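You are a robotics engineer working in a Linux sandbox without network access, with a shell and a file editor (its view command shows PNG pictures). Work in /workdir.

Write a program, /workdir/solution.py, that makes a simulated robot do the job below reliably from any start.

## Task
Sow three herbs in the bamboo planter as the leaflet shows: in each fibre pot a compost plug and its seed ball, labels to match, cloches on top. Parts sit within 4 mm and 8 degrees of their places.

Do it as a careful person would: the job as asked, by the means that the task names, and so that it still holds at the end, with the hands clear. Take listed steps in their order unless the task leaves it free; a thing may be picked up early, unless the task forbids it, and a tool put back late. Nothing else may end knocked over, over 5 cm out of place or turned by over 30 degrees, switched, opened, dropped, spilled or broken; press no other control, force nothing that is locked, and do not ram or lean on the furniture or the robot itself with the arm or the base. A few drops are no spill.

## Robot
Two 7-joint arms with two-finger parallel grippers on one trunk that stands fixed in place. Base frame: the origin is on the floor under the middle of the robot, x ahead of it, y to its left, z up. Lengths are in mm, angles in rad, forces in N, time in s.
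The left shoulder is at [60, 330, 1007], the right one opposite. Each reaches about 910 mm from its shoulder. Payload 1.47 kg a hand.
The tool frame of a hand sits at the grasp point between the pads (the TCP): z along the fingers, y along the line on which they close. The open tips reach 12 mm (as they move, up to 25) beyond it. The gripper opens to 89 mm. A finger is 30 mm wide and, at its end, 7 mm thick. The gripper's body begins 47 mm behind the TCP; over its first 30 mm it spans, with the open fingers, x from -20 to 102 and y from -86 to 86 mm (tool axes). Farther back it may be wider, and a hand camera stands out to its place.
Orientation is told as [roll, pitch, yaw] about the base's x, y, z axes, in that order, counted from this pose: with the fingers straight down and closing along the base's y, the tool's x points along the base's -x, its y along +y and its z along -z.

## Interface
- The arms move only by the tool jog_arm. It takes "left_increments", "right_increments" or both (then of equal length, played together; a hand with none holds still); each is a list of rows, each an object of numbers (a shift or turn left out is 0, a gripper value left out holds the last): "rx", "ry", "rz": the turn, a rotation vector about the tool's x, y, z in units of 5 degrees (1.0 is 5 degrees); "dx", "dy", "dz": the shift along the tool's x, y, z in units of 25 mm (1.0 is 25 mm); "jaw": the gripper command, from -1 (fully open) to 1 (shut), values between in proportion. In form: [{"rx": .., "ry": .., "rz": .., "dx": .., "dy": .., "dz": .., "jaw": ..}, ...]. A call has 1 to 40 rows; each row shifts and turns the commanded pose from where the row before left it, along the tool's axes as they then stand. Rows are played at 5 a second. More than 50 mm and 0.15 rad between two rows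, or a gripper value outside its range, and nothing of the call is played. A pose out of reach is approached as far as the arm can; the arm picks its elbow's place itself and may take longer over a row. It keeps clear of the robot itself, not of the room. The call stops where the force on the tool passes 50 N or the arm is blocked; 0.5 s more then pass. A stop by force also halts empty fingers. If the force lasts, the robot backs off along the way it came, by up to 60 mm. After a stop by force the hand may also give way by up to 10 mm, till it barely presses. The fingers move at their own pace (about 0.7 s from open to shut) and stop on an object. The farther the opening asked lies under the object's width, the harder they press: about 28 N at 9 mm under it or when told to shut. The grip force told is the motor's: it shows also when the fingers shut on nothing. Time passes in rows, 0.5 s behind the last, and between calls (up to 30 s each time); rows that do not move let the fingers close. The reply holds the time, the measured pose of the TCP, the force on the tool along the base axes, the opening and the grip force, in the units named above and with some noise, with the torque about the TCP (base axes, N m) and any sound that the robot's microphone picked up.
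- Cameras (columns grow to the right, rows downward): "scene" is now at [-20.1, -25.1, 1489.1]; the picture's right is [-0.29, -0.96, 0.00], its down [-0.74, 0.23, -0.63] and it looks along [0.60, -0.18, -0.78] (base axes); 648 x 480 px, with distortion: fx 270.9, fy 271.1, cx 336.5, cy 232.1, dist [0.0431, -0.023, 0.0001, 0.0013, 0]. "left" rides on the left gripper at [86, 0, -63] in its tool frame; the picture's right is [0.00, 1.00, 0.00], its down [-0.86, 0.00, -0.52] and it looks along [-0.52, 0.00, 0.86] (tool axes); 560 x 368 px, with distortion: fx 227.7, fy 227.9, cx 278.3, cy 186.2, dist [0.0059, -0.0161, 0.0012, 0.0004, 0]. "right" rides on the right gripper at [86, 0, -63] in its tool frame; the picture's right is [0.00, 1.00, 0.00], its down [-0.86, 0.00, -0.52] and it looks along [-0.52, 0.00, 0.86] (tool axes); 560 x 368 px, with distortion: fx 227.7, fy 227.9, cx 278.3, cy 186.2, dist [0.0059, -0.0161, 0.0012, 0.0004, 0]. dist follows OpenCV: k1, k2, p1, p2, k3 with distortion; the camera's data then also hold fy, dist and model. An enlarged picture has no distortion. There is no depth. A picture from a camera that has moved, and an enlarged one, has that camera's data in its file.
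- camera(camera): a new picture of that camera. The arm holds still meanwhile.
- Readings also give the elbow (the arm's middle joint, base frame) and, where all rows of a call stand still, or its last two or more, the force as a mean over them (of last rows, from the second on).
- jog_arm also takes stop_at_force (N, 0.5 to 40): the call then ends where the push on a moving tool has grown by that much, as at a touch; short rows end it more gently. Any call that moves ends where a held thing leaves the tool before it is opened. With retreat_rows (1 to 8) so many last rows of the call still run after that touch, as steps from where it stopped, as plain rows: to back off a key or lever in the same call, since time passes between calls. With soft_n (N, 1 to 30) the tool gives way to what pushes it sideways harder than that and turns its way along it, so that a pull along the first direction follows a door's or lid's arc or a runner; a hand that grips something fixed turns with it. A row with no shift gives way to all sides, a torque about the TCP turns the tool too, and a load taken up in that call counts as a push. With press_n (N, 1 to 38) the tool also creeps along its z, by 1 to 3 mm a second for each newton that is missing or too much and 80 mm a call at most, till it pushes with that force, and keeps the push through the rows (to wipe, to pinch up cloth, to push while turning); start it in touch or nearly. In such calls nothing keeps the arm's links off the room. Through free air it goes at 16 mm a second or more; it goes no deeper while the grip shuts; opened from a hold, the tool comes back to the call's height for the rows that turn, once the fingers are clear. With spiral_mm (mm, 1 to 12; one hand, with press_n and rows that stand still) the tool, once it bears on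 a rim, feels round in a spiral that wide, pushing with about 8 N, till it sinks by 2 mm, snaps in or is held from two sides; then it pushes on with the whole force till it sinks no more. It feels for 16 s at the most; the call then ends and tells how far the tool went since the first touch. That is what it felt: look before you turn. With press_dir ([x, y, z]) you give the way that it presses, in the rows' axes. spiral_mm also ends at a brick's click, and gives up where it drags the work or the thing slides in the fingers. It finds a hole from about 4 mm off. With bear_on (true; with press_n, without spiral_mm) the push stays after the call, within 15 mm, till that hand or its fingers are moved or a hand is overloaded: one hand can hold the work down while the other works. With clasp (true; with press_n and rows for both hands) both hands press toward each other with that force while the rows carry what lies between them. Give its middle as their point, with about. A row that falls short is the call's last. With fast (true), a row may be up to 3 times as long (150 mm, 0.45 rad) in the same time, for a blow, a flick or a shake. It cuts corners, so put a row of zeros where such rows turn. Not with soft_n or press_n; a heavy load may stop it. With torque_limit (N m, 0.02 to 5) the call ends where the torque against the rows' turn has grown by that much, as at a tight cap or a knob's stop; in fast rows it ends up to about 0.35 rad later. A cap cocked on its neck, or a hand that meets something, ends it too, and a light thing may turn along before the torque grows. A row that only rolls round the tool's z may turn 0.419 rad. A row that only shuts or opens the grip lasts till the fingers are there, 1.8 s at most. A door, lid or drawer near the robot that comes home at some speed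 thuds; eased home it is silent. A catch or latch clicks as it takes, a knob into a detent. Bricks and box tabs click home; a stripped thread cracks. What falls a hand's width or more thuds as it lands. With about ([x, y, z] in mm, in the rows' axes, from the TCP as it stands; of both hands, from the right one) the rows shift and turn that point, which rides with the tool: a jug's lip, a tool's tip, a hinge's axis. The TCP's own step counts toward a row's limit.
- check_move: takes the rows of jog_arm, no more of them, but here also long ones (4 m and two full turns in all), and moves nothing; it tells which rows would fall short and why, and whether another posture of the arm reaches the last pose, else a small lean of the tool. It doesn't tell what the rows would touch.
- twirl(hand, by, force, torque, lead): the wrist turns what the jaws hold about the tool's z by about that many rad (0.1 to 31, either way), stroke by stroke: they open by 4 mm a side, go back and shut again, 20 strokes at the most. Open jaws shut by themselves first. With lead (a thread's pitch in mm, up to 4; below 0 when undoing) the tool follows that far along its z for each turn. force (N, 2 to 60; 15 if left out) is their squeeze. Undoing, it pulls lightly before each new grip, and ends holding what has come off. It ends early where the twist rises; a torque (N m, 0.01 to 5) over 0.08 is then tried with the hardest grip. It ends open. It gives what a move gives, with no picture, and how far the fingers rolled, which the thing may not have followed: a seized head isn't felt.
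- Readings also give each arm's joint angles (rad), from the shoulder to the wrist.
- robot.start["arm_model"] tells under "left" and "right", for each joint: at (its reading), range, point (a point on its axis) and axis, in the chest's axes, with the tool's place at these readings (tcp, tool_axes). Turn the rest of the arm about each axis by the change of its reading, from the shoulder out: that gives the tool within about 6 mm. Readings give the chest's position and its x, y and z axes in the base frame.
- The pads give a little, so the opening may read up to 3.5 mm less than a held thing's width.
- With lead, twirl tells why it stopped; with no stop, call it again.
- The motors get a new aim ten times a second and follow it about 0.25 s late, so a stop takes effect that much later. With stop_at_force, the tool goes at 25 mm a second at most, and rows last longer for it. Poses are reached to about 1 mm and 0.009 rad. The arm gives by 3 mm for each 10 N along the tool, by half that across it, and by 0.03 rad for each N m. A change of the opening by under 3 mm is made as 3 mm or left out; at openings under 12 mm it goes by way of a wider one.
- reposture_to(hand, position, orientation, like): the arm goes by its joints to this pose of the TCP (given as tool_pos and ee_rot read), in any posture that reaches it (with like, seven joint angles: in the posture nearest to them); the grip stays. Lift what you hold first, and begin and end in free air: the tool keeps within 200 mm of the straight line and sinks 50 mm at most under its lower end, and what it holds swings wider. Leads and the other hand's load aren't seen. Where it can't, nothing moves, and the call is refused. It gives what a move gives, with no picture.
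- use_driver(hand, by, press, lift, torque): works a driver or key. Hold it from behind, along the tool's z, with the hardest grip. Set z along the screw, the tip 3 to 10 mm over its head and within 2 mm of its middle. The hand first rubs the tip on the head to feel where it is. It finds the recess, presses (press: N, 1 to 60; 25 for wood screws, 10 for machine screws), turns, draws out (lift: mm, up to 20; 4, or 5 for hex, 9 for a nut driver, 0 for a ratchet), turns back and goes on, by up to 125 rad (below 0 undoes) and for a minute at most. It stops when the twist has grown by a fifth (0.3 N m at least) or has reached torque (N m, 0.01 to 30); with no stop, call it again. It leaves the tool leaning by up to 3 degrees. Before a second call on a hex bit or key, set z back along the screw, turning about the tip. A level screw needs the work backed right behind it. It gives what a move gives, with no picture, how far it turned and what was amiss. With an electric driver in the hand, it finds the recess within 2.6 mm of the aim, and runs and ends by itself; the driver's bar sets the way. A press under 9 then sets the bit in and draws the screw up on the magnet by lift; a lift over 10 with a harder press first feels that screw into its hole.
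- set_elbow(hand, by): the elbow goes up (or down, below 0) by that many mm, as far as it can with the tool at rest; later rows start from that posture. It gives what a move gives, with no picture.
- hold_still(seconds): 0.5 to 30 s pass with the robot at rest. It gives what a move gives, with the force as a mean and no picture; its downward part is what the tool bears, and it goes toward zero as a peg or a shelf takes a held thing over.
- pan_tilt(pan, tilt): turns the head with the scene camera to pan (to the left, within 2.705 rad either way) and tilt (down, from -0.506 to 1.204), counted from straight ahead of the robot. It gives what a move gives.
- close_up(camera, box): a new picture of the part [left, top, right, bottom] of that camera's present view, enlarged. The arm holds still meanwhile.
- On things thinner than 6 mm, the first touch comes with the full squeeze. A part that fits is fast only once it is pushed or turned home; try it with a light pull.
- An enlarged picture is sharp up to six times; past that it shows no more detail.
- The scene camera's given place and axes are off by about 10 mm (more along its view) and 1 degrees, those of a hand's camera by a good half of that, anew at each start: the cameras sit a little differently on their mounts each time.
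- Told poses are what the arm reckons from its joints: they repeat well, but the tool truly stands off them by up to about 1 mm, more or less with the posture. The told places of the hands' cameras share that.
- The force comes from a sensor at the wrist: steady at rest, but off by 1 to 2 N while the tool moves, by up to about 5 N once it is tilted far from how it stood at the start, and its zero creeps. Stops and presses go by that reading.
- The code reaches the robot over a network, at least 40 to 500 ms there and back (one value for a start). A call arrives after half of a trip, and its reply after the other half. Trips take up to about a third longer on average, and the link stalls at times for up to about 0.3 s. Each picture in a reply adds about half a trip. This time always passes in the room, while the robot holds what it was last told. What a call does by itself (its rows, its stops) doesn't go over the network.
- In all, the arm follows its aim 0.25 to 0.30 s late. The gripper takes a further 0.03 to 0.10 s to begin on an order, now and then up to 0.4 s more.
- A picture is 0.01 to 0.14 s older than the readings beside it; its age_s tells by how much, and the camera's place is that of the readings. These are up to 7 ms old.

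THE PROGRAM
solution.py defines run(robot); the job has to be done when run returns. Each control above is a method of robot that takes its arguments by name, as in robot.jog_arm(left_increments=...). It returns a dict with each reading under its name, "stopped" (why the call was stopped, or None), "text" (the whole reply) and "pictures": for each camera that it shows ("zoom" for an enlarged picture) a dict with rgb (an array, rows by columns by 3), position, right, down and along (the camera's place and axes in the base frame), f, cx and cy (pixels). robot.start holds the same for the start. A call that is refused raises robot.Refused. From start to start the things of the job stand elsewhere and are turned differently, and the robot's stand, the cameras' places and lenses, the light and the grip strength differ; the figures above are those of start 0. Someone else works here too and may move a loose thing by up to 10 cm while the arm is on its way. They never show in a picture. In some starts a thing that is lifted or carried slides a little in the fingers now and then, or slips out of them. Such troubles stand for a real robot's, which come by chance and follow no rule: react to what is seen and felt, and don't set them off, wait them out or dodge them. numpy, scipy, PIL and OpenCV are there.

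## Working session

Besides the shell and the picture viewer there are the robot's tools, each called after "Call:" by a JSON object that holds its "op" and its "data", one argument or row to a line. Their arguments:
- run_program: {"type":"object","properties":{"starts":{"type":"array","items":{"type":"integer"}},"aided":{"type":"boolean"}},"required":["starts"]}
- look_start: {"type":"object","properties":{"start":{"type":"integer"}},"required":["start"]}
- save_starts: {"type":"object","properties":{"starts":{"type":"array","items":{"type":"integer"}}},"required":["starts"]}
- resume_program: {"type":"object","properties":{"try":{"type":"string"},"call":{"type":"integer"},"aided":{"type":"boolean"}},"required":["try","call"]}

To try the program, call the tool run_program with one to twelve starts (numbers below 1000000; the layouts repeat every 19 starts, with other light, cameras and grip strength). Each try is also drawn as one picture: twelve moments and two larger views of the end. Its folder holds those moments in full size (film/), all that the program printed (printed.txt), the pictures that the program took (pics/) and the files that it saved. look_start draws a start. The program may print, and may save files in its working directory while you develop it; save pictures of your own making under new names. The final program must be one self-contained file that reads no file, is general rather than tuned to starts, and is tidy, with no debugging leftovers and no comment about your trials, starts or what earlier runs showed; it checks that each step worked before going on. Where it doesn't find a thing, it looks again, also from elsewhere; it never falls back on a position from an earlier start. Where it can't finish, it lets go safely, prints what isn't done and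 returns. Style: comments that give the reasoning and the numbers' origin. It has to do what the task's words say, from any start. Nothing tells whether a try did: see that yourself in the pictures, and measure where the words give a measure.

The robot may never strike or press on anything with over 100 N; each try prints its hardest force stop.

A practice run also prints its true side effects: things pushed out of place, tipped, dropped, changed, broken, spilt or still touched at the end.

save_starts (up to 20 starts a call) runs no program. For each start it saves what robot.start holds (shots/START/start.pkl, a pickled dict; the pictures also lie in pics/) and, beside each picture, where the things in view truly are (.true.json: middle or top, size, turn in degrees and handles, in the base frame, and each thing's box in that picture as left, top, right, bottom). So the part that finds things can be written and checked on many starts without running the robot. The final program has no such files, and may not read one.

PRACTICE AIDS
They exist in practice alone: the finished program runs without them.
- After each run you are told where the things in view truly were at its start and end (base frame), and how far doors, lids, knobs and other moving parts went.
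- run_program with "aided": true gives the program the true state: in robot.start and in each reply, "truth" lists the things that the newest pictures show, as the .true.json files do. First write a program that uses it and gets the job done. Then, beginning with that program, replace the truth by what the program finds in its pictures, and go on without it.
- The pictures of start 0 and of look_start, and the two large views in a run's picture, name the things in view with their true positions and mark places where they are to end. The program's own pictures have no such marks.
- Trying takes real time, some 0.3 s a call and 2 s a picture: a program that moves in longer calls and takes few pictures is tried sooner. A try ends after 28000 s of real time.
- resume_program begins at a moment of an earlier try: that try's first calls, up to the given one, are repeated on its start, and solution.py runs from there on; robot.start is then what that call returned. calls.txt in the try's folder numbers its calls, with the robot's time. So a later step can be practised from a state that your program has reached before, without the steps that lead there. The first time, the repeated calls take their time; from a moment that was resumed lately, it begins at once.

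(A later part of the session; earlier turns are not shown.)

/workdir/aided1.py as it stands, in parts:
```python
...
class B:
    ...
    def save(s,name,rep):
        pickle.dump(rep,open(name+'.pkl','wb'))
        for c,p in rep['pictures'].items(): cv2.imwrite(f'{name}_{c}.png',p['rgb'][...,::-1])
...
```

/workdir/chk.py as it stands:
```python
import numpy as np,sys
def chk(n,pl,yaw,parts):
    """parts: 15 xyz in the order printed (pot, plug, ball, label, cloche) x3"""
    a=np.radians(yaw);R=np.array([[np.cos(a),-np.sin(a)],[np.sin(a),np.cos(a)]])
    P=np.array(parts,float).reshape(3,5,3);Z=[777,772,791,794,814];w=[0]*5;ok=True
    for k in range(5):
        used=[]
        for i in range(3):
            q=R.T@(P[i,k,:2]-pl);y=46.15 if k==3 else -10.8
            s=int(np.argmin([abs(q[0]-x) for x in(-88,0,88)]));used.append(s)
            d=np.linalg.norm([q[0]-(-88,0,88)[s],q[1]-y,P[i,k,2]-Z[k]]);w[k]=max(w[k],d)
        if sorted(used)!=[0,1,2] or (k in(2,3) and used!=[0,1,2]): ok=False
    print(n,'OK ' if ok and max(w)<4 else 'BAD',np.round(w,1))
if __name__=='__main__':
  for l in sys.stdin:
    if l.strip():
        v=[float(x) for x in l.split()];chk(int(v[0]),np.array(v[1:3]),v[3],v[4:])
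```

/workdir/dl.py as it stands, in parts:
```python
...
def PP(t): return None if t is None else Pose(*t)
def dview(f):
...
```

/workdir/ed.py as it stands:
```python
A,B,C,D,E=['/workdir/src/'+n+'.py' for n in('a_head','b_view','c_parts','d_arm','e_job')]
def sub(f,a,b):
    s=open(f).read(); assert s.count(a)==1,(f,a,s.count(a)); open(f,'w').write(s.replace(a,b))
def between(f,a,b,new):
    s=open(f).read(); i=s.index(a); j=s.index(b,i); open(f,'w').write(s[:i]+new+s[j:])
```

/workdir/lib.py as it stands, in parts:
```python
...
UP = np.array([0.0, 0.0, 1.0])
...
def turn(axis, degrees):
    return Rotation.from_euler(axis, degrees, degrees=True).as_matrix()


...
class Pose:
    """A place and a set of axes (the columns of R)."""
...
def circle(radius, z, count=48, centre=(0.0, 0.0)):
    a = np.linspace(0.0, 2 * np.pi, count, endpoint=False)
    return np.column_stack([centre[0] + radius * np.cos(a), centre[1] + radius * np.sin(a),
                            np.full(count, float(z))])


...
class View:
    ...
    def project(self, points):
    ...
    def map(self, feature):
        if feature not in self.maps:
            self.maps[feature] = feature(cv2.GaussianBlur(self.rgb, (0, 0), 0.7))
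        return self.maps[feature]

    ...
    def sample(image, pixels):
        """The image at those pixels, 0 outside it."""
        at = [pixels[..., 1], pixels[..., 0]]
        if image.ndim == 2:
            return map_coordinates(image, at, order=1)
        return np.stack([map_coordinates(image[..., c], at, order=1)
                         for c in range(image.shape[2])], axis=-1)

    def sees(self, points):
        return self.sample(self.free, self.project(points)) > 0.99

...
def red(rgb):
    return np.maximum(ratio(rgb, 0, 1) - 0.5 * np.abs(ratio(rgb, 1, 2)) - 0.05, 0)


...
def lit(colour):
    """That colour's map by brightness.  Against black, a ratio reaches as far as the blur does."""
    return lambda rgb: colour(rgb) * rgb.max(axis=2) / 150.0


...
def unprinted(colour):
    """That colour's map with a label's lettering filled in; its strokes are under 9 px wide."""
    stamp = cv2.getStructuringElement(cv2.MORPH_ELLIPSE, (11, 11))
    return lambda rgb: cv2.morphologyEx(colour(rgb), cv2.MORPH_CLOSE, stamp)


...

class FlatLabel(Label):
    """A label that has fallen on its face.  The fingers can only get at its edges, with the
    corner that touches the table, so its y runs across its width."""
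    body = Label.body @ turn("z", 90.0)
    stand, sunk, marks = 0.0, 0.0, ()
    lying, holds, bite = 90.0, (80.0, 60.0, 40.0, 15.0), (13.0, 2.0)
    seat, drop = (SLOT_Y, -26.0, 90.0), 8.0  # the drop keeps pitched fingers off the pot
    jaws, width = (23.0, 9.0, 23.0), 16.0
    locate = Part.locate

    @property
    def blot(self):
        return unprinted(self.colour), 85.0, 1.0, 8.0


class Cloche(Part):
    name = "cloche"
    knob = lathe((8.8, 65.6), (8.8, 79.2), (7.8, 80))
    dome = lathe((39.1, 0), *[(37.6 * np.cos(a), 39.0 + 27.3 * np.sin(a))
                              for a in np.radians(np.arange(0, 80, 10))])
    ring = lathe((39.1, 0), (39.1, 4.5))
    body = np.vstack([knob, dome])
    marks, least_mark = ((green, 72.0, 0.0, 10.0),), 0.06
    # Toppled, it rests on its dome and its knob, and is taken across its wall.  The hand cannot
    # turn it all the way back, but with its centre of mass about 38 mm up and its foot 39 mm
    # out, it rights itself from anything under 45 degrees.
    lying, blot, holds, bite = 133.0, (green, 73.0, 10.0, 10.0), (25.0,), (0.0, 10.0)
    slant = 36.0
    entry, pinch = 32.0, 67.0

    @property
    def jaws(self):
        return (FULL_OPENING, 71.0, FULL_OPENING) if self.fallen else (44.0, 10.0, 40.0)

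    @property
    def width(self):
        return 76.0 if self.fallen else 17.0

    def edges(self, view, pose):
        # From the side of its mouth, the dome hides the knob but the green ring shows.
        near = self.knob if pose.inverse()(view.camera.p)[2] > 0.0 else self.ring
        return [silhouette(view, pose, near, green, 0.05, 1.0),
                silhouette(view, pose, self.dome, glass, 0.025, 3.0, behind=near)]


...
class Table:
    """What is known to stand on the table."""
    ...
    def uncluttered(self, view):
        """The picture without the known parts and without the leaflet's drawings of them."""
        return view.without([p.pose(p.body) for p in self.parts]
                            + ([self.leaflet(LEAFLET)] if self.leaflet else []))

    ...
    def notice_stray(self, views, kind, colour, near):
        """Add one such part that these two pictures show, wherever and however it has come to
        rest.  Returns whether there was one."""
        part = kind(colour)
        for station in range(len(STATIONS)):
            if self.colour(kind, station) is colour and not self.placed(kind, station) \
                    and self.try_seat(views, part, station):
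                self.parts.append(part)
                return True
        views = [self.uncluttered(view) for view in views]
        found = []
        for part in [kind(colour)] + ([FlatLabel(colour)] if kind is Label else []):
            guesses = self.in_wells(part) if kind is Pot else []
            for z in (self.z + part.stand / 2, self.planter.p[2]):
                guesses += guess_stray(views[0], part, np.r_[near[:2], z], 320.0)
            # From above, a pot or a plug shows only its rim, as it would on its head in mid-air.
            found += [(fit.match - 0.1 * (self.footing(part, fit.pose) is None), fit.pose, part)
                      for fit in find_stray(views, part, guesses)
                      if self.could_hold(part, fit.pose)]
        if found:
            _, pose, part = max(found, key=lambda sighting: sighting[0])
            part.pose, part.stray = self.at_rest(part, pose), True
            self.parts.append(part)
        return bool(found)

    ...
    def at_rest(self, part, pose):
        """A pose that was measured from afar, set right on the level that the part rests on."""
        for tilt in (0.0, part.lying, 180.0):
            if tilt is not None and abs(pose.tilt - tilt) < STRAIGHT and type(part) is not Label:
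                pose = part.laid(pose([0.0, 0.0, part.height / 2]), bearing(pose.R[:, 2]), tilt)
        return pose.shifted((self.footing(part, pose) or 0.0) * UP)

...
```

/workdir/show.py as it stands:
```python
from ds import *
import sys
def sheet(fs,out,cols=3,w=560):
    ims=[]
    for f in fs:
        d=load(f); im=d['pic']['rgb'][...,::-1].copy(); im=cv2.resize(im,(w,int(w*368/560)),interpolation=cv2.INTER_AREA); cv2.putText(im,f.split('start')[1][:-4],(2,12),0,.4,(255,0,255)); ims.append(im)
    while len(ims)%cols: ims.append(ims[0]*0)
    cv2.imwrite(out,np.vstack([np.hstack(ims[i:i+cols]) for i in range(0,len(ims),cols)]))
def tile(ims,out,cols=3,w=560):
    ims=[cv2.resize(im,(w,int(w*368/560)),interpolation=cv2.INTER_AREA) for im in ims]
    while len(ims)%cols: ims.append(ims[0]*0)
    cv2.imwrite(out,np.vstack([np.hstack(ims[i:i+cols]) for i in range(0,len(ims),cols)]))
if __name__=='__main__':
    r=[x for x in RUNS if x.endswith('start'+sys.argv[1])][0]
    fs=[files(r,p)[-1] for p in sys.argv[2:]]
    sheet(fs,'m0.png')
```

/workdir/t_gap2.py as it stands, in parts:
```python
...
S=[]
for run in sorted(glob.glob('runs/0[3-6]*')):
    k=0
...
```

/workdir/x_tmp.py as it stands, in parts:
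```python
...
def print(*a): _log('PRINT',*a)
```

```bash
cd /workdir; ls runs/064_start112 runs/064_start112/film; python chk.py <<'EOF'
112 684 -216 -50 620 -155 777 620 -154 772 619 -153 791 663 -120 794 675 -223 814 676 -221 777 732 -291 772 676 -223 791 718 -187 794 620 -154 814 733 -291 777 676 -222 772 731 -290 791 776 -254 795 731 -290 814
113 655 -230 -34 575 -191 777 577 -190 772 576 -190 791 608 -142 794 648 -239 814 649 -239 777 649 -239 772 650 -239 791 680 -190 794 575 -190 814 722 -288 777 722 -289 772 722 -288 791 755 -240 794 722 -288 814
114 674 -210 -43 603 -159 777 603 -159 772 603 -158 791 642 -116 794 666 -218 814 667 -218 777 667 -219 772 667 -219 791 706 -176 794 602 -157 814 732 -278 777 731 -279 772 731 -279 791 770 -237 795 730 -277 814
115 675 -230 -47 608 -173 777 607 -174 772 607 -173 791 649 -135 794 668 -238 814 727 -302 777 727 -303 772 668 -238 791 711 -198 794 607 -172 814 668 -238 777 667 -238 772 728 -302 791 769 -264 794 727 -302 814
116 650 -239 -51 587 -177 777 586 -176 772 586 -177 791 632 -141 794 641 -247 814 698 -315 777 697 -314 772 642 -246 791 688 -209 794 586 -177 814 642 -246 777 642 -246 772 697 -314 791 741 -280 794 697 -314 814
117 659 -210 -38 653 -219 777 584 -164 772 583 -164 791 619 -120 794 652 -218 814 723 -273 777 722 -273 772 653 -218 791 687 -176 794 584 -163 814 583 -166 777 653 -218 772 723 -273 791 756 -230 794 722 -272 814
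118 662 -196 -45 592 -144 777 655 -206 772 593 -142 791 630 -102 794 717 -266 814 718 -266 777 718 -267 772 654 -204 791 696 -163 794 591 -142 814 655 -204 777 592 -143 772 717 -267 791 757 -226 794 654 -204 814
119 661 -236 -56 602 -168 777 701 -316 772 603 -168 791 652 -136 794 651 -242 814 700 -316 777 603 -169 772 652 -243 791 700 -210 794 601 -169 814 651 -243 777 652 -242 772 701 -316 791 749 -283 794 700 -316 814
120 642 -233 -33 636 -242 777 636 -242 772 563 -195 791 592 -148 794 635 -242 814 710 -290 777 710 -290 772 637 -241 791 666 -196 794 561 -194 814 562 -195 777 562 -193 772 710 -289 791 741 -242 794 709 -290 814
121 644 -226 -54 635 -233 777 634 -234 772 583 -161 791 628 -129 794 634 -232 814 687 -304 777 686 -305 772 636 -233 791 682 -198 794 584 -161 814 583 -161 777 584 -163 772 687 -304 791 733 -271 794 686 -304 814
122 659 -216 -43 587 -163 777 652 -223 772 588 -163 791 627 -122 794 652 -223 814 716 -283 777 717 -283 772 652 -223 791 689 -184 794 587 -163 814 651 -224 777 588 -163 772 717 -283 791 754 -244 794 715 -283 814
123 664 -217 -67 619 -141 777 620 -140 772 620 -141 791 670 -119 794 654 -221 814 690 -301 777 690 -302 772 656 -220 791 705 -200 794 620 -140 814 655 -221 777 655 -222 772 690 -302 791 742 -280 794 689 -302 814
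EOF
```

```text
runs/064_start112:
calls.txt
film
film.png
pics
printed.txt
solution.py

runs/064_start112/film:
00_0s.png
01_24s.png
02_55s.png
03_84s.png
04_111s.png
05_143s.png
06_180s.png
07_225s.png
08_278s.png
09_346s.png
10_427s.png
11_530s.png
112 OK  [2.  1.7 2.5 1.5 1.7]
113 OK  [1.6 1.  1.  1.9 1. ]
114 OK  [1.3 1.3 1.2 1.3 1.4]
115 OK  [1.1 1.3 1.1 2.3 1.1]
116 OK  [1.3 1.4 0.5 2.3 1.3]
117 OK  [1.7 1.  1.3 2.4 1.7]
118 OK  [2.6 2.4 1.2 2.6 1.3]
119 OK  [1.6 1.  1.1 2.3 1.8]
120 OK  [0.9 1.2 1.4 2.1 1.3]
121 OK  [0.7 2.1 1.  2.1 1.3]
122 OK  [0.9 1.4 1.4 2.3 1.4]
123 OK  [2.  1.6 2.3 2.3 0.6]
```

View /workdir/runs/064_start113/film.png

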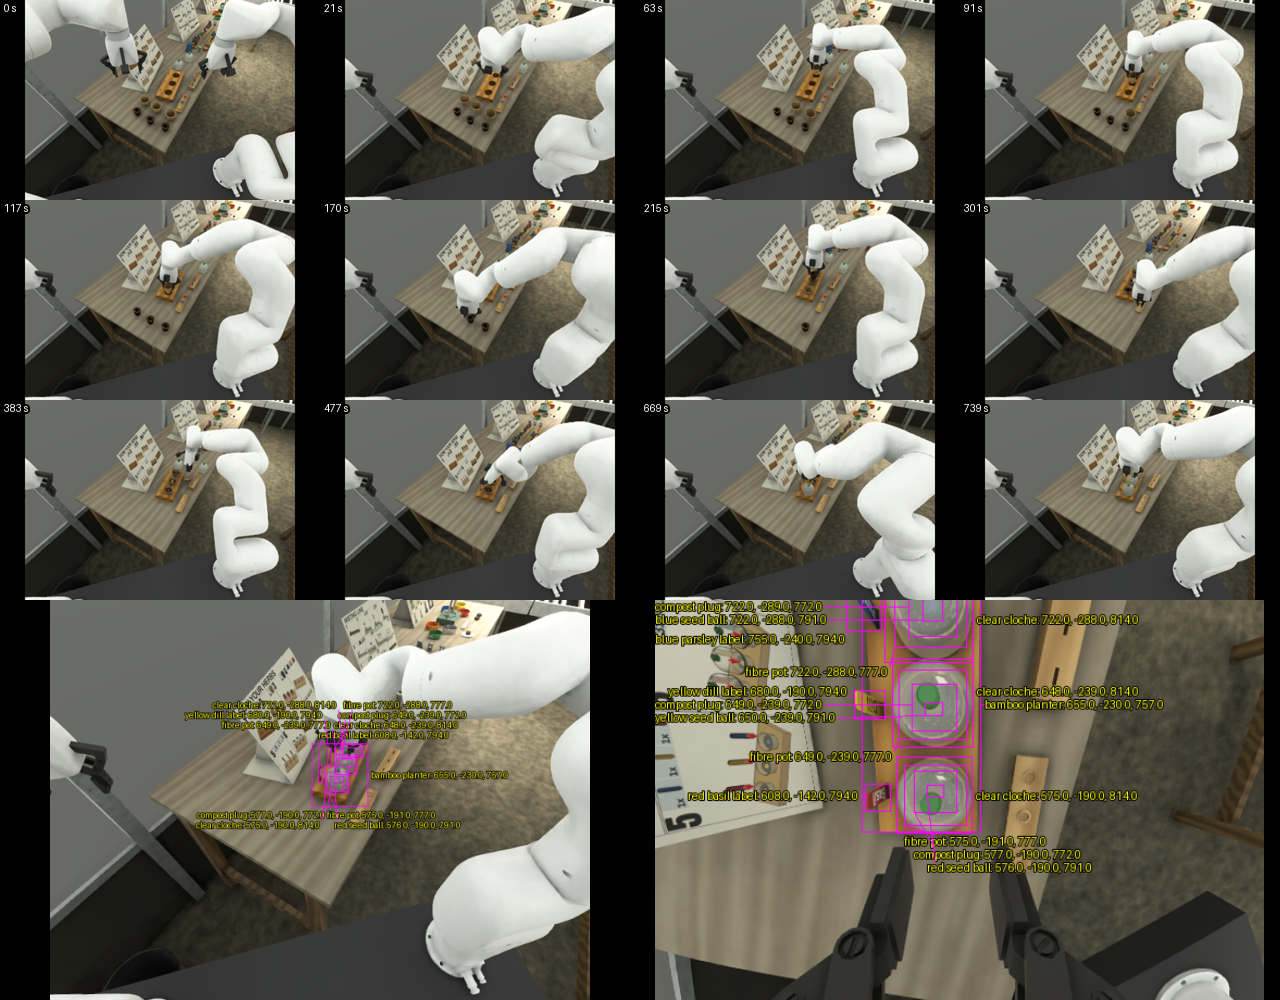

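```bash
cd /workdir; cat strip.py; ls runs/064_start113/pics | grep png | tr '\n' ' ' | cut -c1-2500; echo; head -3 runs/064_start113/calls.txt | cut -c1-300; python - <<'EOF'
from PIL import Image, ImageDraw
import glob
ims=[]
for s in range(112,124):
    im=Image.open(f'runs/064_start{s}/film.png'); w,h=im.size
    f=sorted(glob.glob(f'runs/064_start{s}/pics/*.png'))[-1]
    im=Image.open(f).convert('RGB').resize((450,296)); ImageDraw.Draw(im).text((4,4),str(s),fill=(255,0,255)); ims.append(im)
M=Image.new('RGB',(1800,888))
for i,im in enumerate(ims): M.paste(im,(450*(i%4),296*(i//4)))
M.save('m1.png')
EOF
```

```text
import sys,cv2,numpy as np,glob
run=sys.argv[1];ims=[]
for n in sys.argv[2:]:
    f=glob.glob(f'runs/{run}/pics/{int(n):03d}_*.png')[0];im=cv2.imread(f)
    s=400/im.shape[1];im=cv2.resize(im,None,fx=s,fy=s,interpolation=cv2.INTER_AREA)
    c=np.zeros((300,400,3),np.uint8);h=min(300,im.shape[0]);c[:h]=im[:h];cv2.putText(c,str(n),(5,20),0,.7,(0,255,255),2);ims.append(c)
while len(ims)%4: ims.append(np.zeros_like(ims[0]))
cv2.imwrite('m0.png',np.vstack([np.hstack(ims[i:i+4]) for i in range(0,len(ims),4)]))
000_left.png 000_right.png 000_scene.png 004_scene.png 005_zoom.png 009_zoom.png 010_right.png 013_zoom.png 014_right.png 017_zoom.png 018_right.png 022_zoom.png 023_right.png 029_zoom.png 030_zoom.png 039_zoom.png 046_zoom.png 051_zoom.png 052_zoom.png 061_zoom.png 067_zoom.png 072_zoom.png 081_zoom.png 087_zoom.png 092_zoom.png 094_zoom.png 101_zoom.png 110_zoom.png 115_zoom.png 117_zoom.png 128_right.png 133_right.png 135_right.png 140_zoom.png 142_zoom.png 149_zoom.png 151_zoom.png 159_zoom.png 163_zoom.png 164_zoom.png 171_zoom.png 177_zoom.png 184_zoom.png 189_zoom.png 195_zoom.png 201_zoom.png 205_zoom.png 212_zoom.png 217_zoom.png 222_zoom.png 228_zoom.png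 232_zoom.png 236_zoom.png 238_zoom.png 240_zoom.png 247_right.png 252_right.png 254_right.png 259_zoom.png 261_zoom.png 275_right.png 277_right.png 282_zoom.png 284_zoom.png 286_zoom.png 292_zoom.png 294_zoom.png 303_zoom.png 309_zoom.png 315_zoom.png 322_zoom.png 331_zoom.png 333_zoom.png 344_right.png 348_right.png 350_right.png 355_zoom.png 357_zoom.png 363_zoom.png 372_zoom.png 376_zoom.png 378_zoom.png 380_zoom.png 387_zoom.png 397_zoom.png 401_zoom.png 403_zoom.png 405_zoom.png 412_zoom.png 417_zoom.png 421_zoom.png 427_zoom.png 433_zoom.png 439_zoom.png 441_zoom.png 447_zoom.png 453_zoom.png 457_zoom.png 463_zoom.png 473_zoom.png 

1 2.4 s jog_arm
2 7.6 s reposture_to
3 7.7 s camera
```

View /workdir/m1.png

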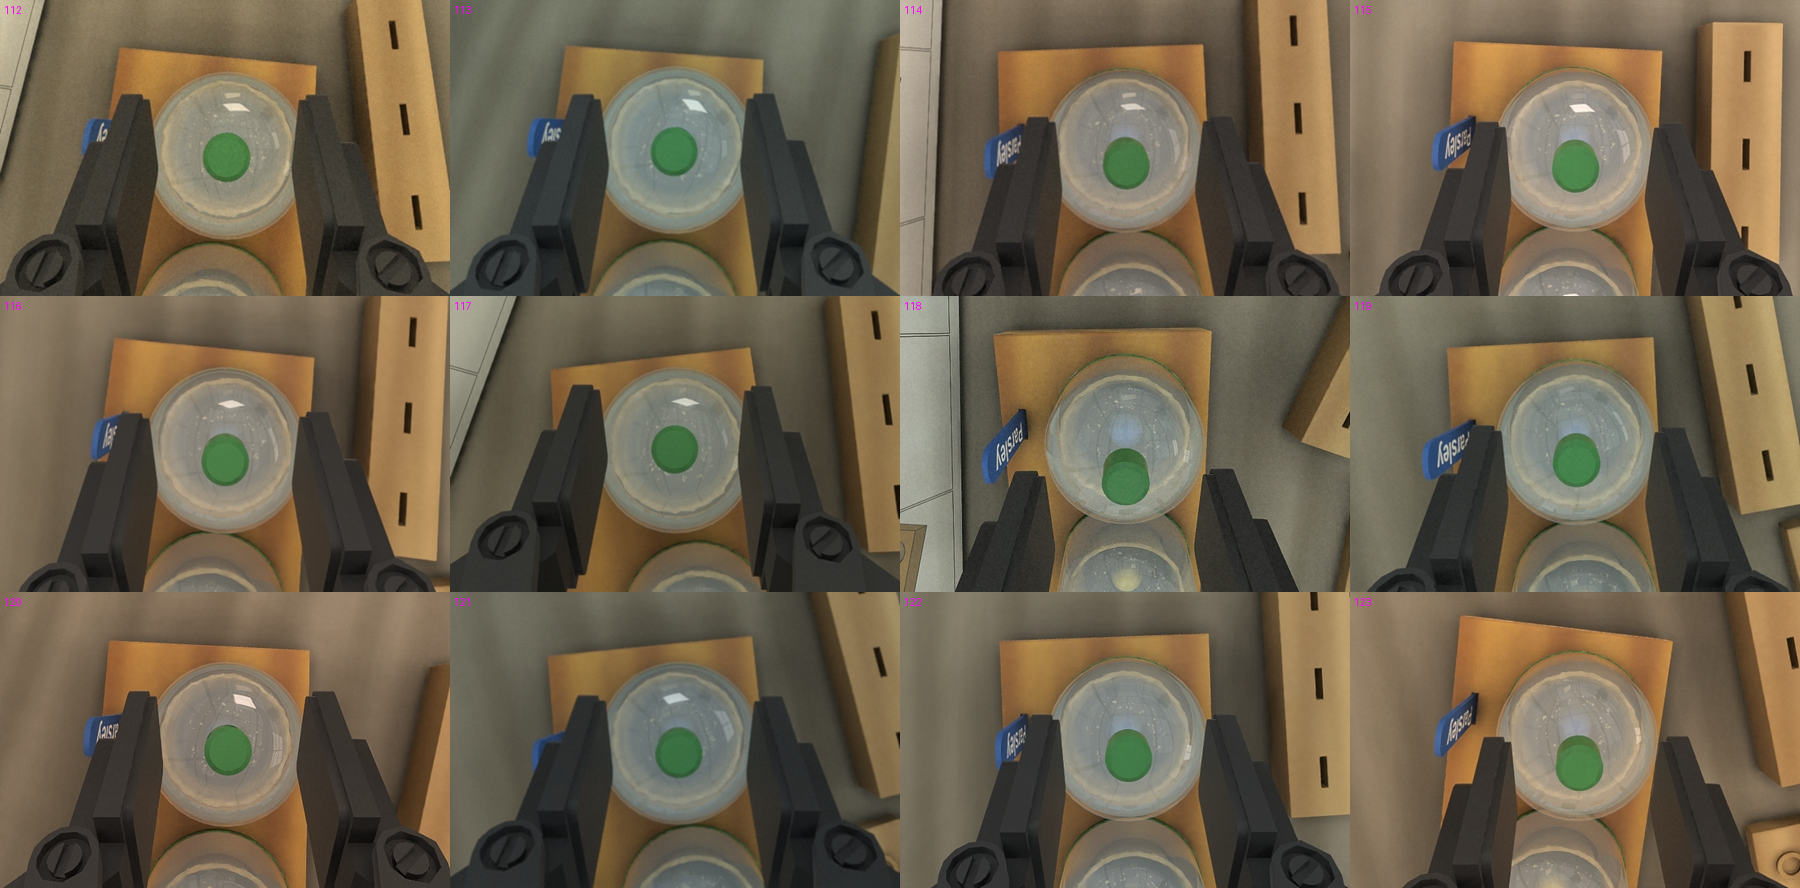

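```bash
cd /workdir; python strip.py 064_start113 240 252 261 277 286 292 294 303 309 315 322 333 350 357 363 372
```

```text
(no output)
```

View /workdir/m0.png

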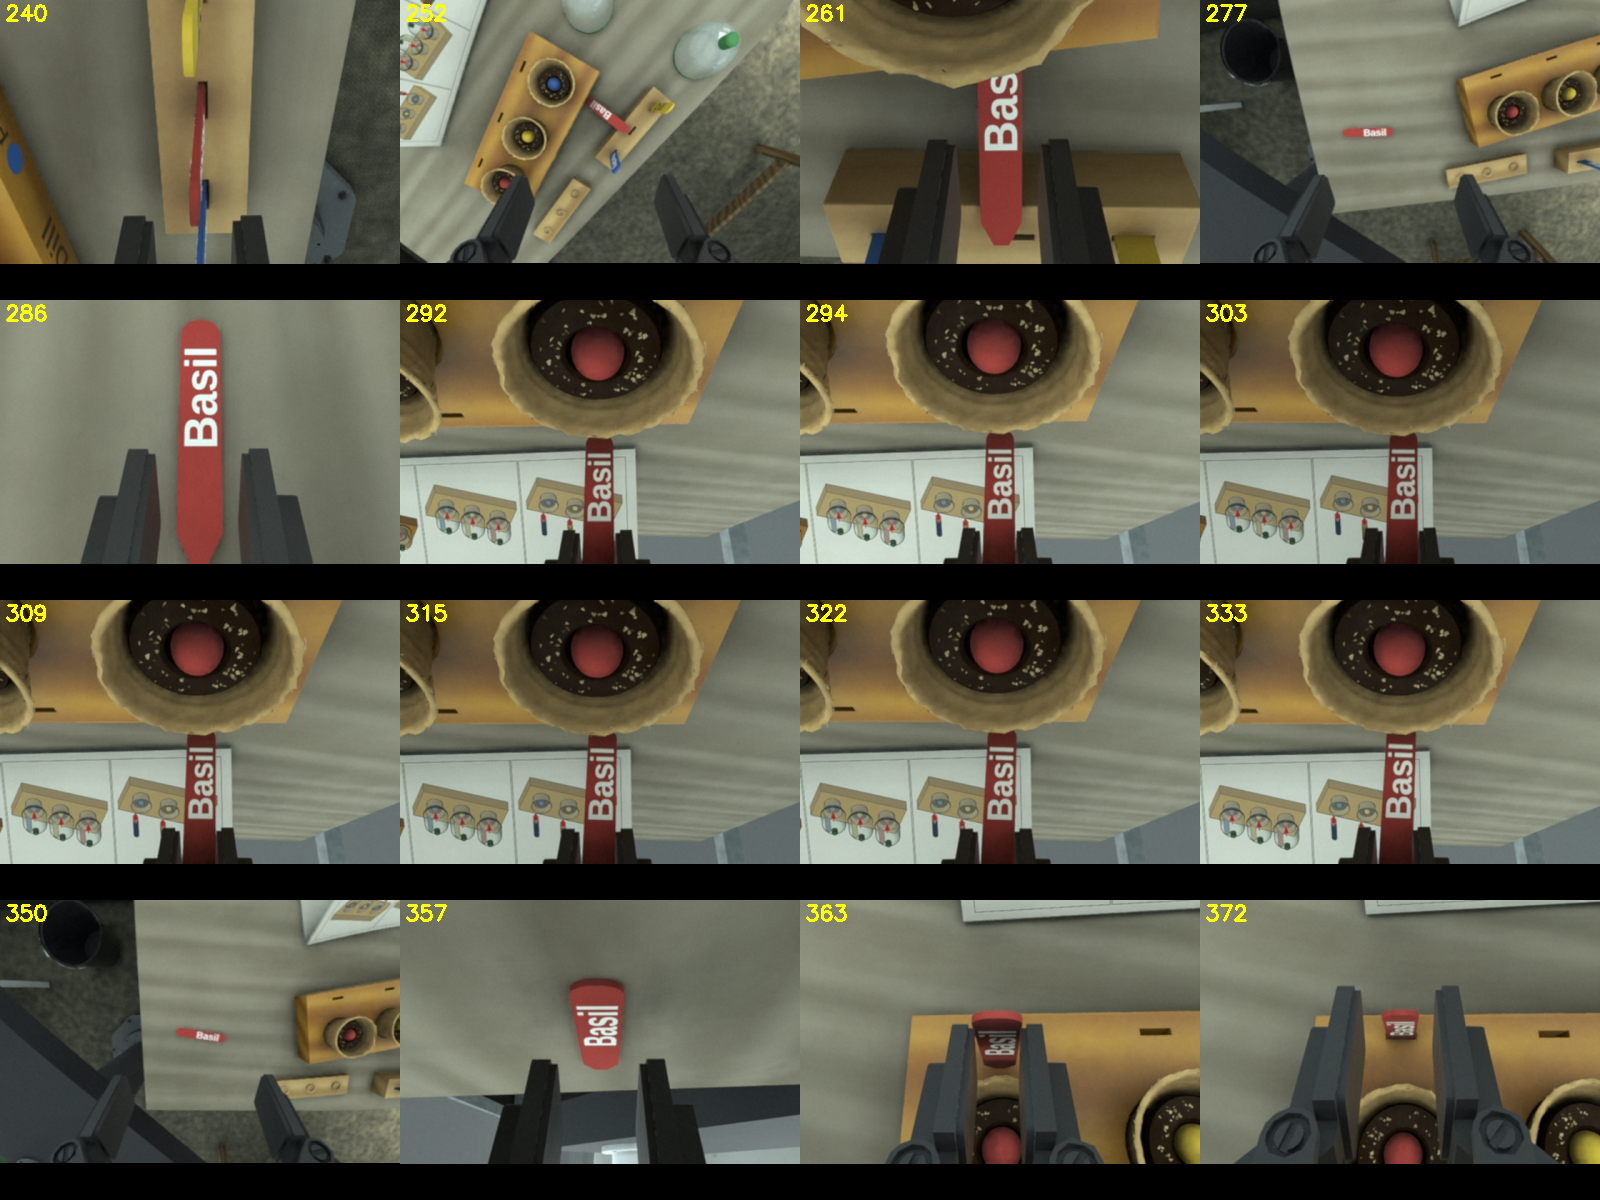

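```bash
cd /workdir; cat src/[a-z]_*.py > lib_old.py; python - <<'EOF'
from ed import *
sub(C,'''        return unprinted(self.colour), 85.0, 1.0, 8.0
''','''        return unprinted(self.colour), 85.0, 1.0, 8.0

    def lettering(self, views, pose):
        """How much whiter its upper half is than its lower one."""
        y, z = (v.ravel() for v in np.meshgrid(np.arange(-4.0, 5.0), np.arange(8.0, 34.0)))
        halves = []
        for side in (1.0, -1.0):
            points = pose(np.column_stack([0 * y, y, self.height / 2 + side * z]))
            values = np.concatenate([view.sample(view.map(paper), view.project(points))
                                     [view.sees(points)] for view in views])
            halves.append(values.sum() / max(len(values), 1))
        return halves[0] - halves[1]

    def right_way_round(self, views, pose):
        """Its two ends look much alike from afar, but only its upper half has white letters."""
        end_for_end = pose @ Pose(self.height * UP, turn("x", 180.0))
        return pose if self.lettering(views, pose) >= 0.0 else end_for_end
''')
sub(E,'''            part.pose, part.stray = self.at_rest(part, pose), True
''','''            if isinstance(part, FlatLabel):
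                pose = part.right_way_round(views, pose)
            part.pose, part.stray = self.at_rest(part, pose), True
''')
EOF
cat src/[a-z]_*.py > lib.py
cat > t_flip.py <<'EOF'
"lettering test on every flat label that a dev run knew at a take or search picture"
from dl import *
import lib,re
rows=[];tiles=[]
for run in sorted(glob.glob('runs/0[3-6]*')):
    fs=sorted(glob.glob(run+'/*.pkl'))
    for i,f in enumerate(fs):
        if 'FlatLabel_take' in f and i>1 and 'search' in fs[i-1] and 'search' in fs[i-2]:
            try: d,v=dview(f); L=[dview(g) for g in fs[i-2:i]]
            except Exception as x: continue
            e=L[-1][0];T=lib.Table(PP(e['planter']));T.leaflet=PP(e['leaflet']);T.parts=e['P']
            known=[str(p) for p in e['P']]
            for p in d['P']:
                if type(p).__name__=='FlatLabel' and str(p) not in known:
                    views=[T.uncluttered(w) for _,w in L]
                    s=p.lettering(views,p.pose); rows.append((f,str(p),s))
                    w=L[0][1];c=w.project(p.middle).astype(int);im=cv2.copyMakeBorder(np.clip(w.rgb[...,::-1],0,255).astype(np.uint8),60,60,60,60,0)
                    q=p.right_way_round(views,p.pose);h=w.project(q([0,0,100]))-c+55
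                    im=cv2.resize(im[c[1]+5:c[1]+115,c[0]+5:c[0]+115],(165,165));cv2.circle(im,tuple((h*1.5).astype(int).tolist()),3,(0,255,0),-1);cv2.putText(im,f'{s:.2f}',(2,14),0,.5,(255,0,255),2);tiles.append(im)
print(len(rows),np.round(sorted(r[2] for r in rows),2))
print([r[0][5:] for r in rows if r[2]<0])
while len(tiles)%10: tiles.append(np.zeros_like(tiles[0]))
cv2.imwrite('m0.png',np.vstack([np.hstack(tiles[i:i+10]) for i in range(0,len(tiles),10)]))
EOF
python t_flip.py
```

```text
74 [-0.85 -0.82 -0.73 -0.73 -0.73 -0.65 -0.43 -0.35 -0.32 -0.15 -0.13 -0.12 -0.12 -0.1  -0.1  -0.09 -0.09 -0.09 -0.09 -0.08 -0.08 -0.08 -0.08 -0.08  0.07  0.08  0.34  0.34  0.35  0.36  0.43  0.48  0.62
  0.62  0.62  0.64  0.68  0.71  0.74  0.74  0.74  0.74  0.74  0.75  0.75  0.75  0.76  0.76  0.76  0.76  0.78  0.78  0.8   0.8   0.82  0.82  0.82  0.82  0.83  0.83  0.83  0.83  0.84  0.84  0.84  0.84
  0.84  0.85  0.85  0.86  0.86  0.87  0.88  0.89]
['035_start1/050_FlatLabel_take.pkl', '035_start14/072_FlatLabel_take.pkl', '035_start14/077_FlatLabel_take.pkl', '035_start14/082_FlatLabel_take.pkl', '035_start14/087_FlatLabel_take.pkl', '035_start14/092_FlatLabel_take.pkl', '035_start14/103_FlatLabel_take.pkl', '035_start14/133_FlatLabel_take.pkl', '035_start14/138_FlatLabel_take.pkl', '035_start14/143_FlatLabel_take.pkl', '035_start14/148_FlatLabel_take.pkl', '035_start14/153_FlatLabel_take.pkl', '035_start14/158_FlatLabel_take.pkl', '035_start7/082_FlatLabel_take.pkl', '035_start9/055_FlatLabel_take.pkl', '038_start14/187_FlatLabel_take.pkl', '038_start4/064_FlatLabel_take.pkl', '038_start4/072_FlatLabel_take.pkl', '038_start9/154_FlatLabel_take.pkl', '042_start14/052_FlatLabel_take.pkl', '042_start14/068_FlatLabel_take.pkl', '042_start14/086_FlatLabel_take.pkl', '042_start14/100_FlatLabel_take.pkl',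 '042_start14/135_FlatLabel_take.pkl']
```

View /workdir/m0.png

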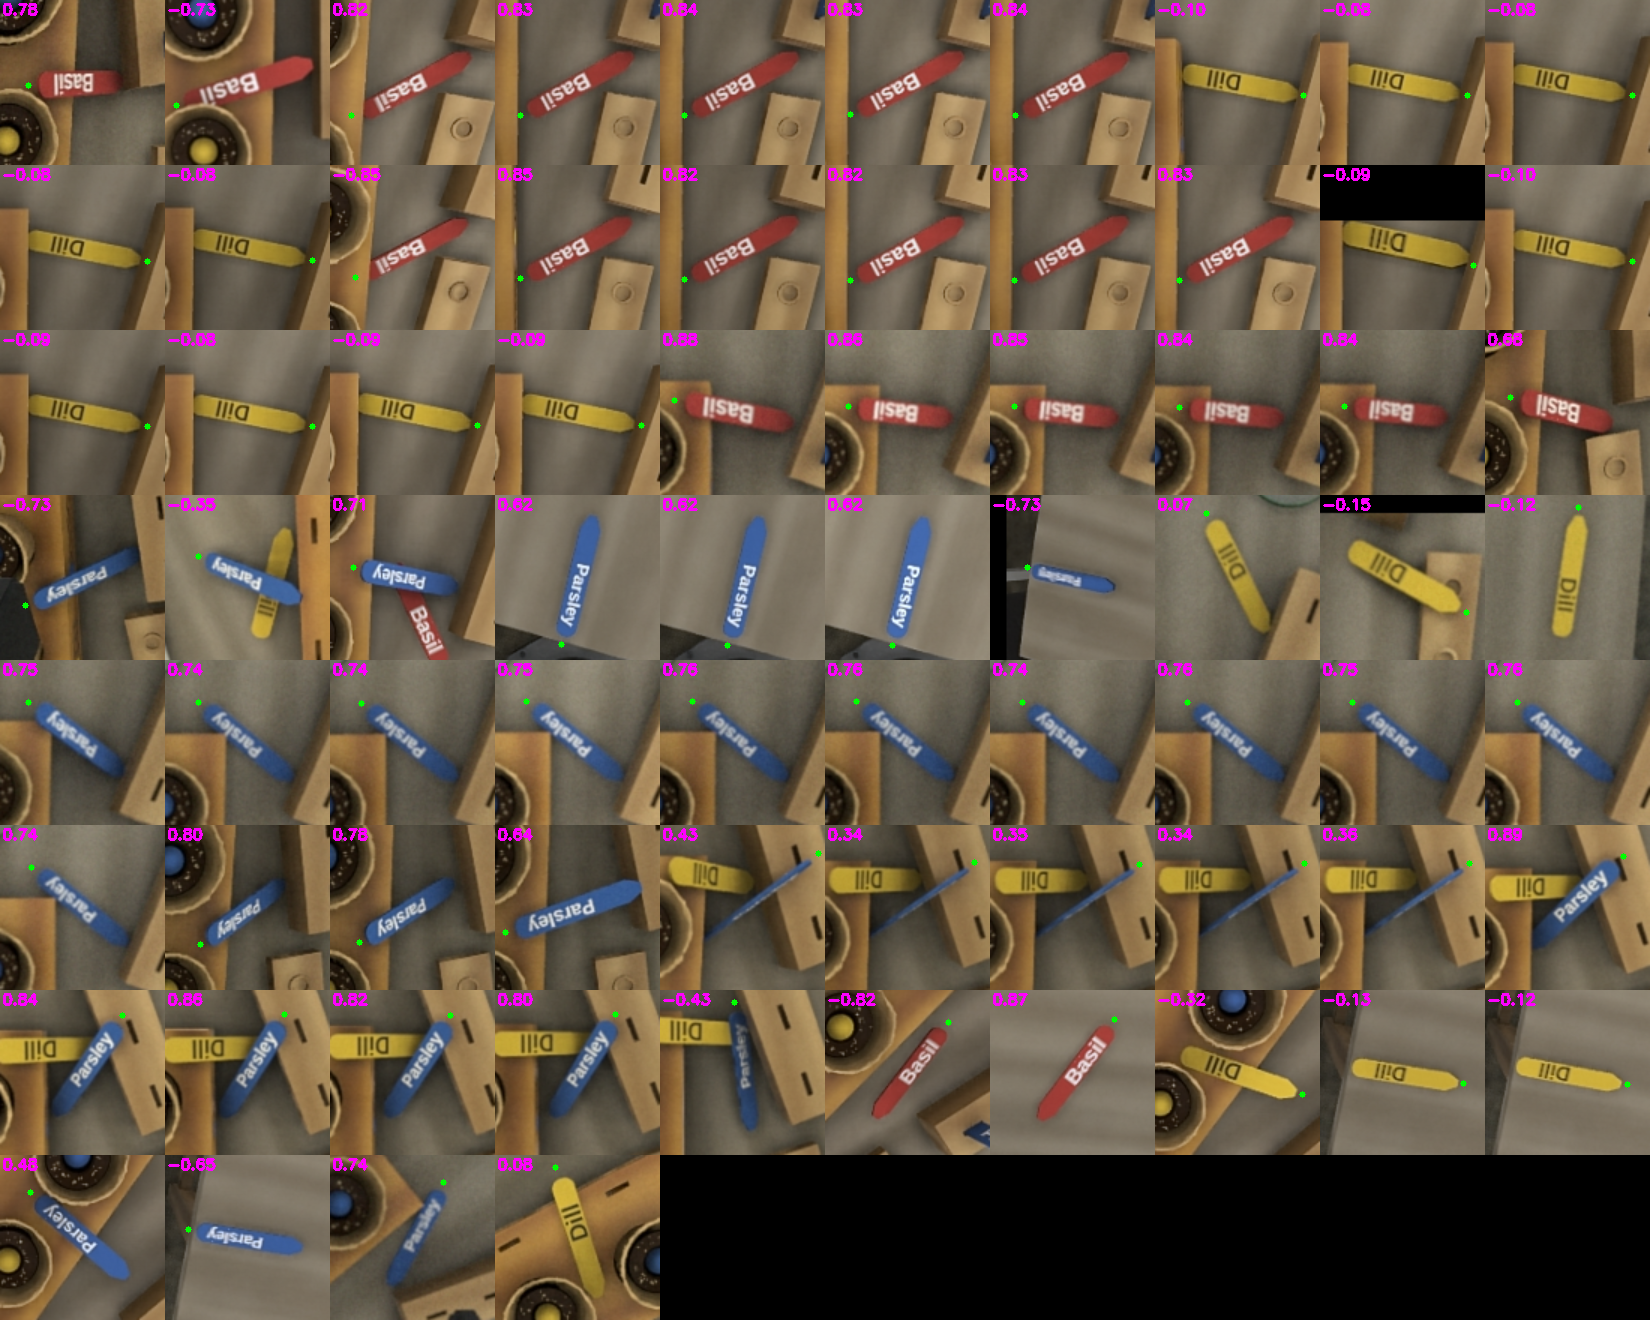

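```bash
cd /workdir; python - <<'EOF'
from ed import *
between(C,"    def lettering(self, views, pose):","\n\nclass Cloche",'''    def lettering(self, views, pose):
        """How much the brightness changes every 2 mm up the part of it that bears the name."""
        y, z = np.meshgrid(np.arange(-4.0, 5.0), np.arange(54.0, 78.0, 2.0))
        points = pose(np.stack([0 * y, y, z], axis=-1))
        steps = []
        for view in views:
            shades, seen = view.sample(view.map(light), view.project(points)), view.sees(points)
            steps += list(np.abs(np.diff(shades, axis=0))[seen[1:] & seen[:-1]])
        return np.median(steps) if steps else 0.0

    def right_way_round(self, views, pose):
        """Its two ends look much alike from afar, but only its upper half is printed."""
        end_for_end = pose @ Pose(self.height * UP, turn("x", 180.0))
        return max(pose, end_for_end, key=lambda either: self.lettering(views, either))
''')
sub('t_flip.py',"s=p.lettering(views,p.pose);","s=np.log((p.lettering(views,p.pose)+1e-4)/(1e-4+p.lettering(views,p.pose@Pose(93*UP,turn('x',180)))));")
sub('t_flip.py',"print([r[0][5:] for r in rows if r[2]<0])","")
EOF
cat src/[a-z]_*.py > lib.py; python t_flip.py
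```

```text
74 [-3.58 -2.67 -2.66 -2.6  -1.96 -1.93 -0.97 -0.69 -0.52 -0.49 -0.22 -0.03  0.65  0.65  0.77  0.9   1.01  1.03  1.07  1.11  1.12  1.15  1.16  1.2   1.26  1.27  1.27  1.27  1.36  1.46  1.53  1.57  1.59
  1.64  1.65  1.65  1.68  1.91  1.93  2.09  2.44  2.65  2.71  2.87  2.92  3.01  3.06  3.14  3.15  3.18  3.19  3.19  3.2   3.22  3.22  3.22  3.23  3.23  3.24  3.25  3.25  3.26  3.27  3.29  3.3   3.31
  3.32  3.37  3.4   3.43  3.63  4.54  4.67  4.7 ]
```

View /workdir/m0.png

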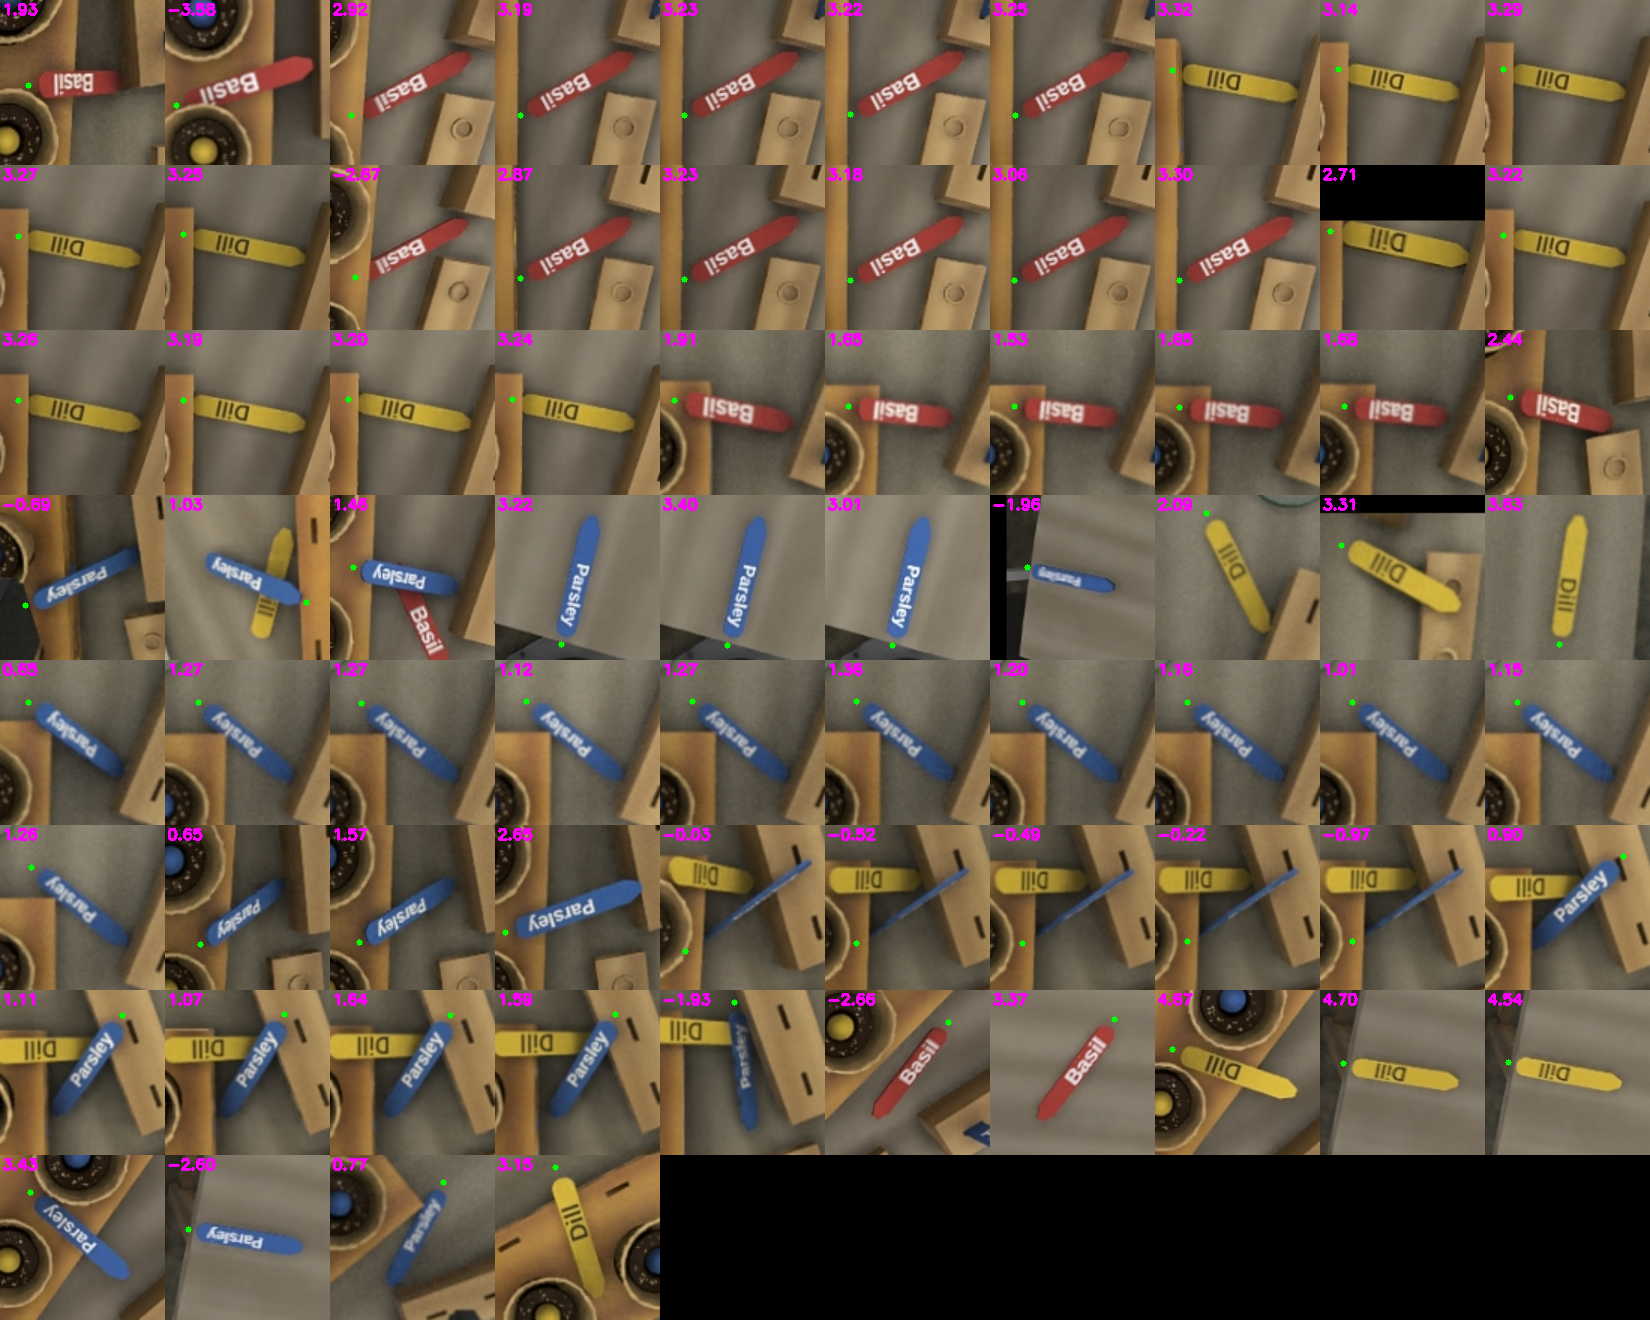

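```bash
cd /workdir; cat > t_flip2.py <<'EOF'
from dl import *
import lib
from lib import *
cases=[]
for run in sorted(glob.glob('runs/0[3-6]*')):
    fs=sorted(glob.glob(run+'/*.pkl'))
    for i,f in enumerate(fs):
        if 'FlatLabel_take' in f and i>1 and 'search' in fs[i-1] and 'search' in fs[i-2]:
            try: d,v=dview(f); L=[dview(g) for g in fs[i-2:i]]
            except Exception as x: continue
            e=L[-1][0];T=lib.Table(PP(e['planter']));T.leaflet=PP(e['leaflet']);T.parts=e['P']
            known=[str(p) for p in e['P']]
            for p in d['P']:
                if type(p).__name__=='FlatLabel' and str(p) not in known:
                    views=[T.uncluttered(w) for _,w in L]; cases.append((p,views,p.right_way_round(views,p.pose)))
flip=lambda q:q@Pose(93*UP,turn('x',180))
cases=[(p,v,flip(q) if i in(31,54,55,56,57,58) else q) for i,(p,v,q) in enumerate(cases)]
def pts(q,z0,z1,w,step):
    y,z=np.meshgrid(np.arange(-w,w+1.),np.arange(z0,z1,step));return q(np.stack([0*y,y,z],-1))
def rough(z0,z1,w,red):
    def f(p,views,q):
        P=pts(q,z0,z1,w,2.);s=[]
        for v in views:
            a,seen=v.sample(v.map(light),v.project(P)),v.sees(P);s+=list(np.abs(np.diff(a,axis=0))[seen[1:]&seen[:-1]])
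        return red(s) if s else 0
    return f
def hat(z0,z1,w,useLit):
    def f(p,views,q):
        P=pts(q,z0,z1,w,1.);c=lit(p.colour) if useLit else p.colour
        a=sum((v.sample(v.map(c),v.project(P))*v.sees(P)).sum() for v in views);b=sum((v.sample(v.map(unprinted(c)),v.project(P))*v.sees(P)).sum() for v in views)
        return 1-(a+1e-6)/(b+1e-6)
    return f
for n,f in dict(r62=rough(62,84,3,np.median),r62m=rough(62,84,3,np.mean),h=hat(60,80,3,True),h2=hat(60,80,3,False),h3=hat(56,80,4,True)).items():
    r=np.array([np.log((f(p,v,q)+1e-3)/(f(p,v,flip(q))+1e-3)) for p,v,q in cases]);o=np.argsort(r)[:12]
    print(n,[(int(i),round(float(r[i]),1)) for i in o])
EOF
python t_flip2.py
```

```text
r62 [(55, -0.6), (58, -0.5), (54, -0.5), (57, -0.2), (56, -0.2), (40, 0.7), (30, 0.9), (51, 1.0), (61, 1.2), (42, 1.2), (72, 1.3), (43, 1.3)]
r62m [(54, -0.5), (55, -0.3), (58, -0.3), (57, -0.2), (56, -0.2), (30, 0.6), (40, 1.0), (51, 1.1), (44, 1.3), (72, 1.3), (41, 1.4), (61, 1.4)]
h [(56, -0.4), (55, 0.3), (57, 0.8), (54, 1.0), (39, 1.3), (58, 1.4), (37, 1.4), (38, 1.4), (73, 1.5), (30, 1.6), (51, 2.7), (69, 3.0)]
h2 [(56, 0.0), (55, 0.3), (54, 0.9), (57, 1.0), (58, 1.3), (37, 1.5), (38, 1.6), (30, 1.7), (39, 1.9), (73, 2.1), (18, 2.6), (21, 2.9)]
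h3 [(56, -0.8), (55, -0.7), (57, -0.6), (54, -0.3), (58, 0.4), (30, 1.4), (40, 1.5), (51, 1.6), (39, 1.7), (31, 1.7), (37, 1.7), (38, 1.7)]
```

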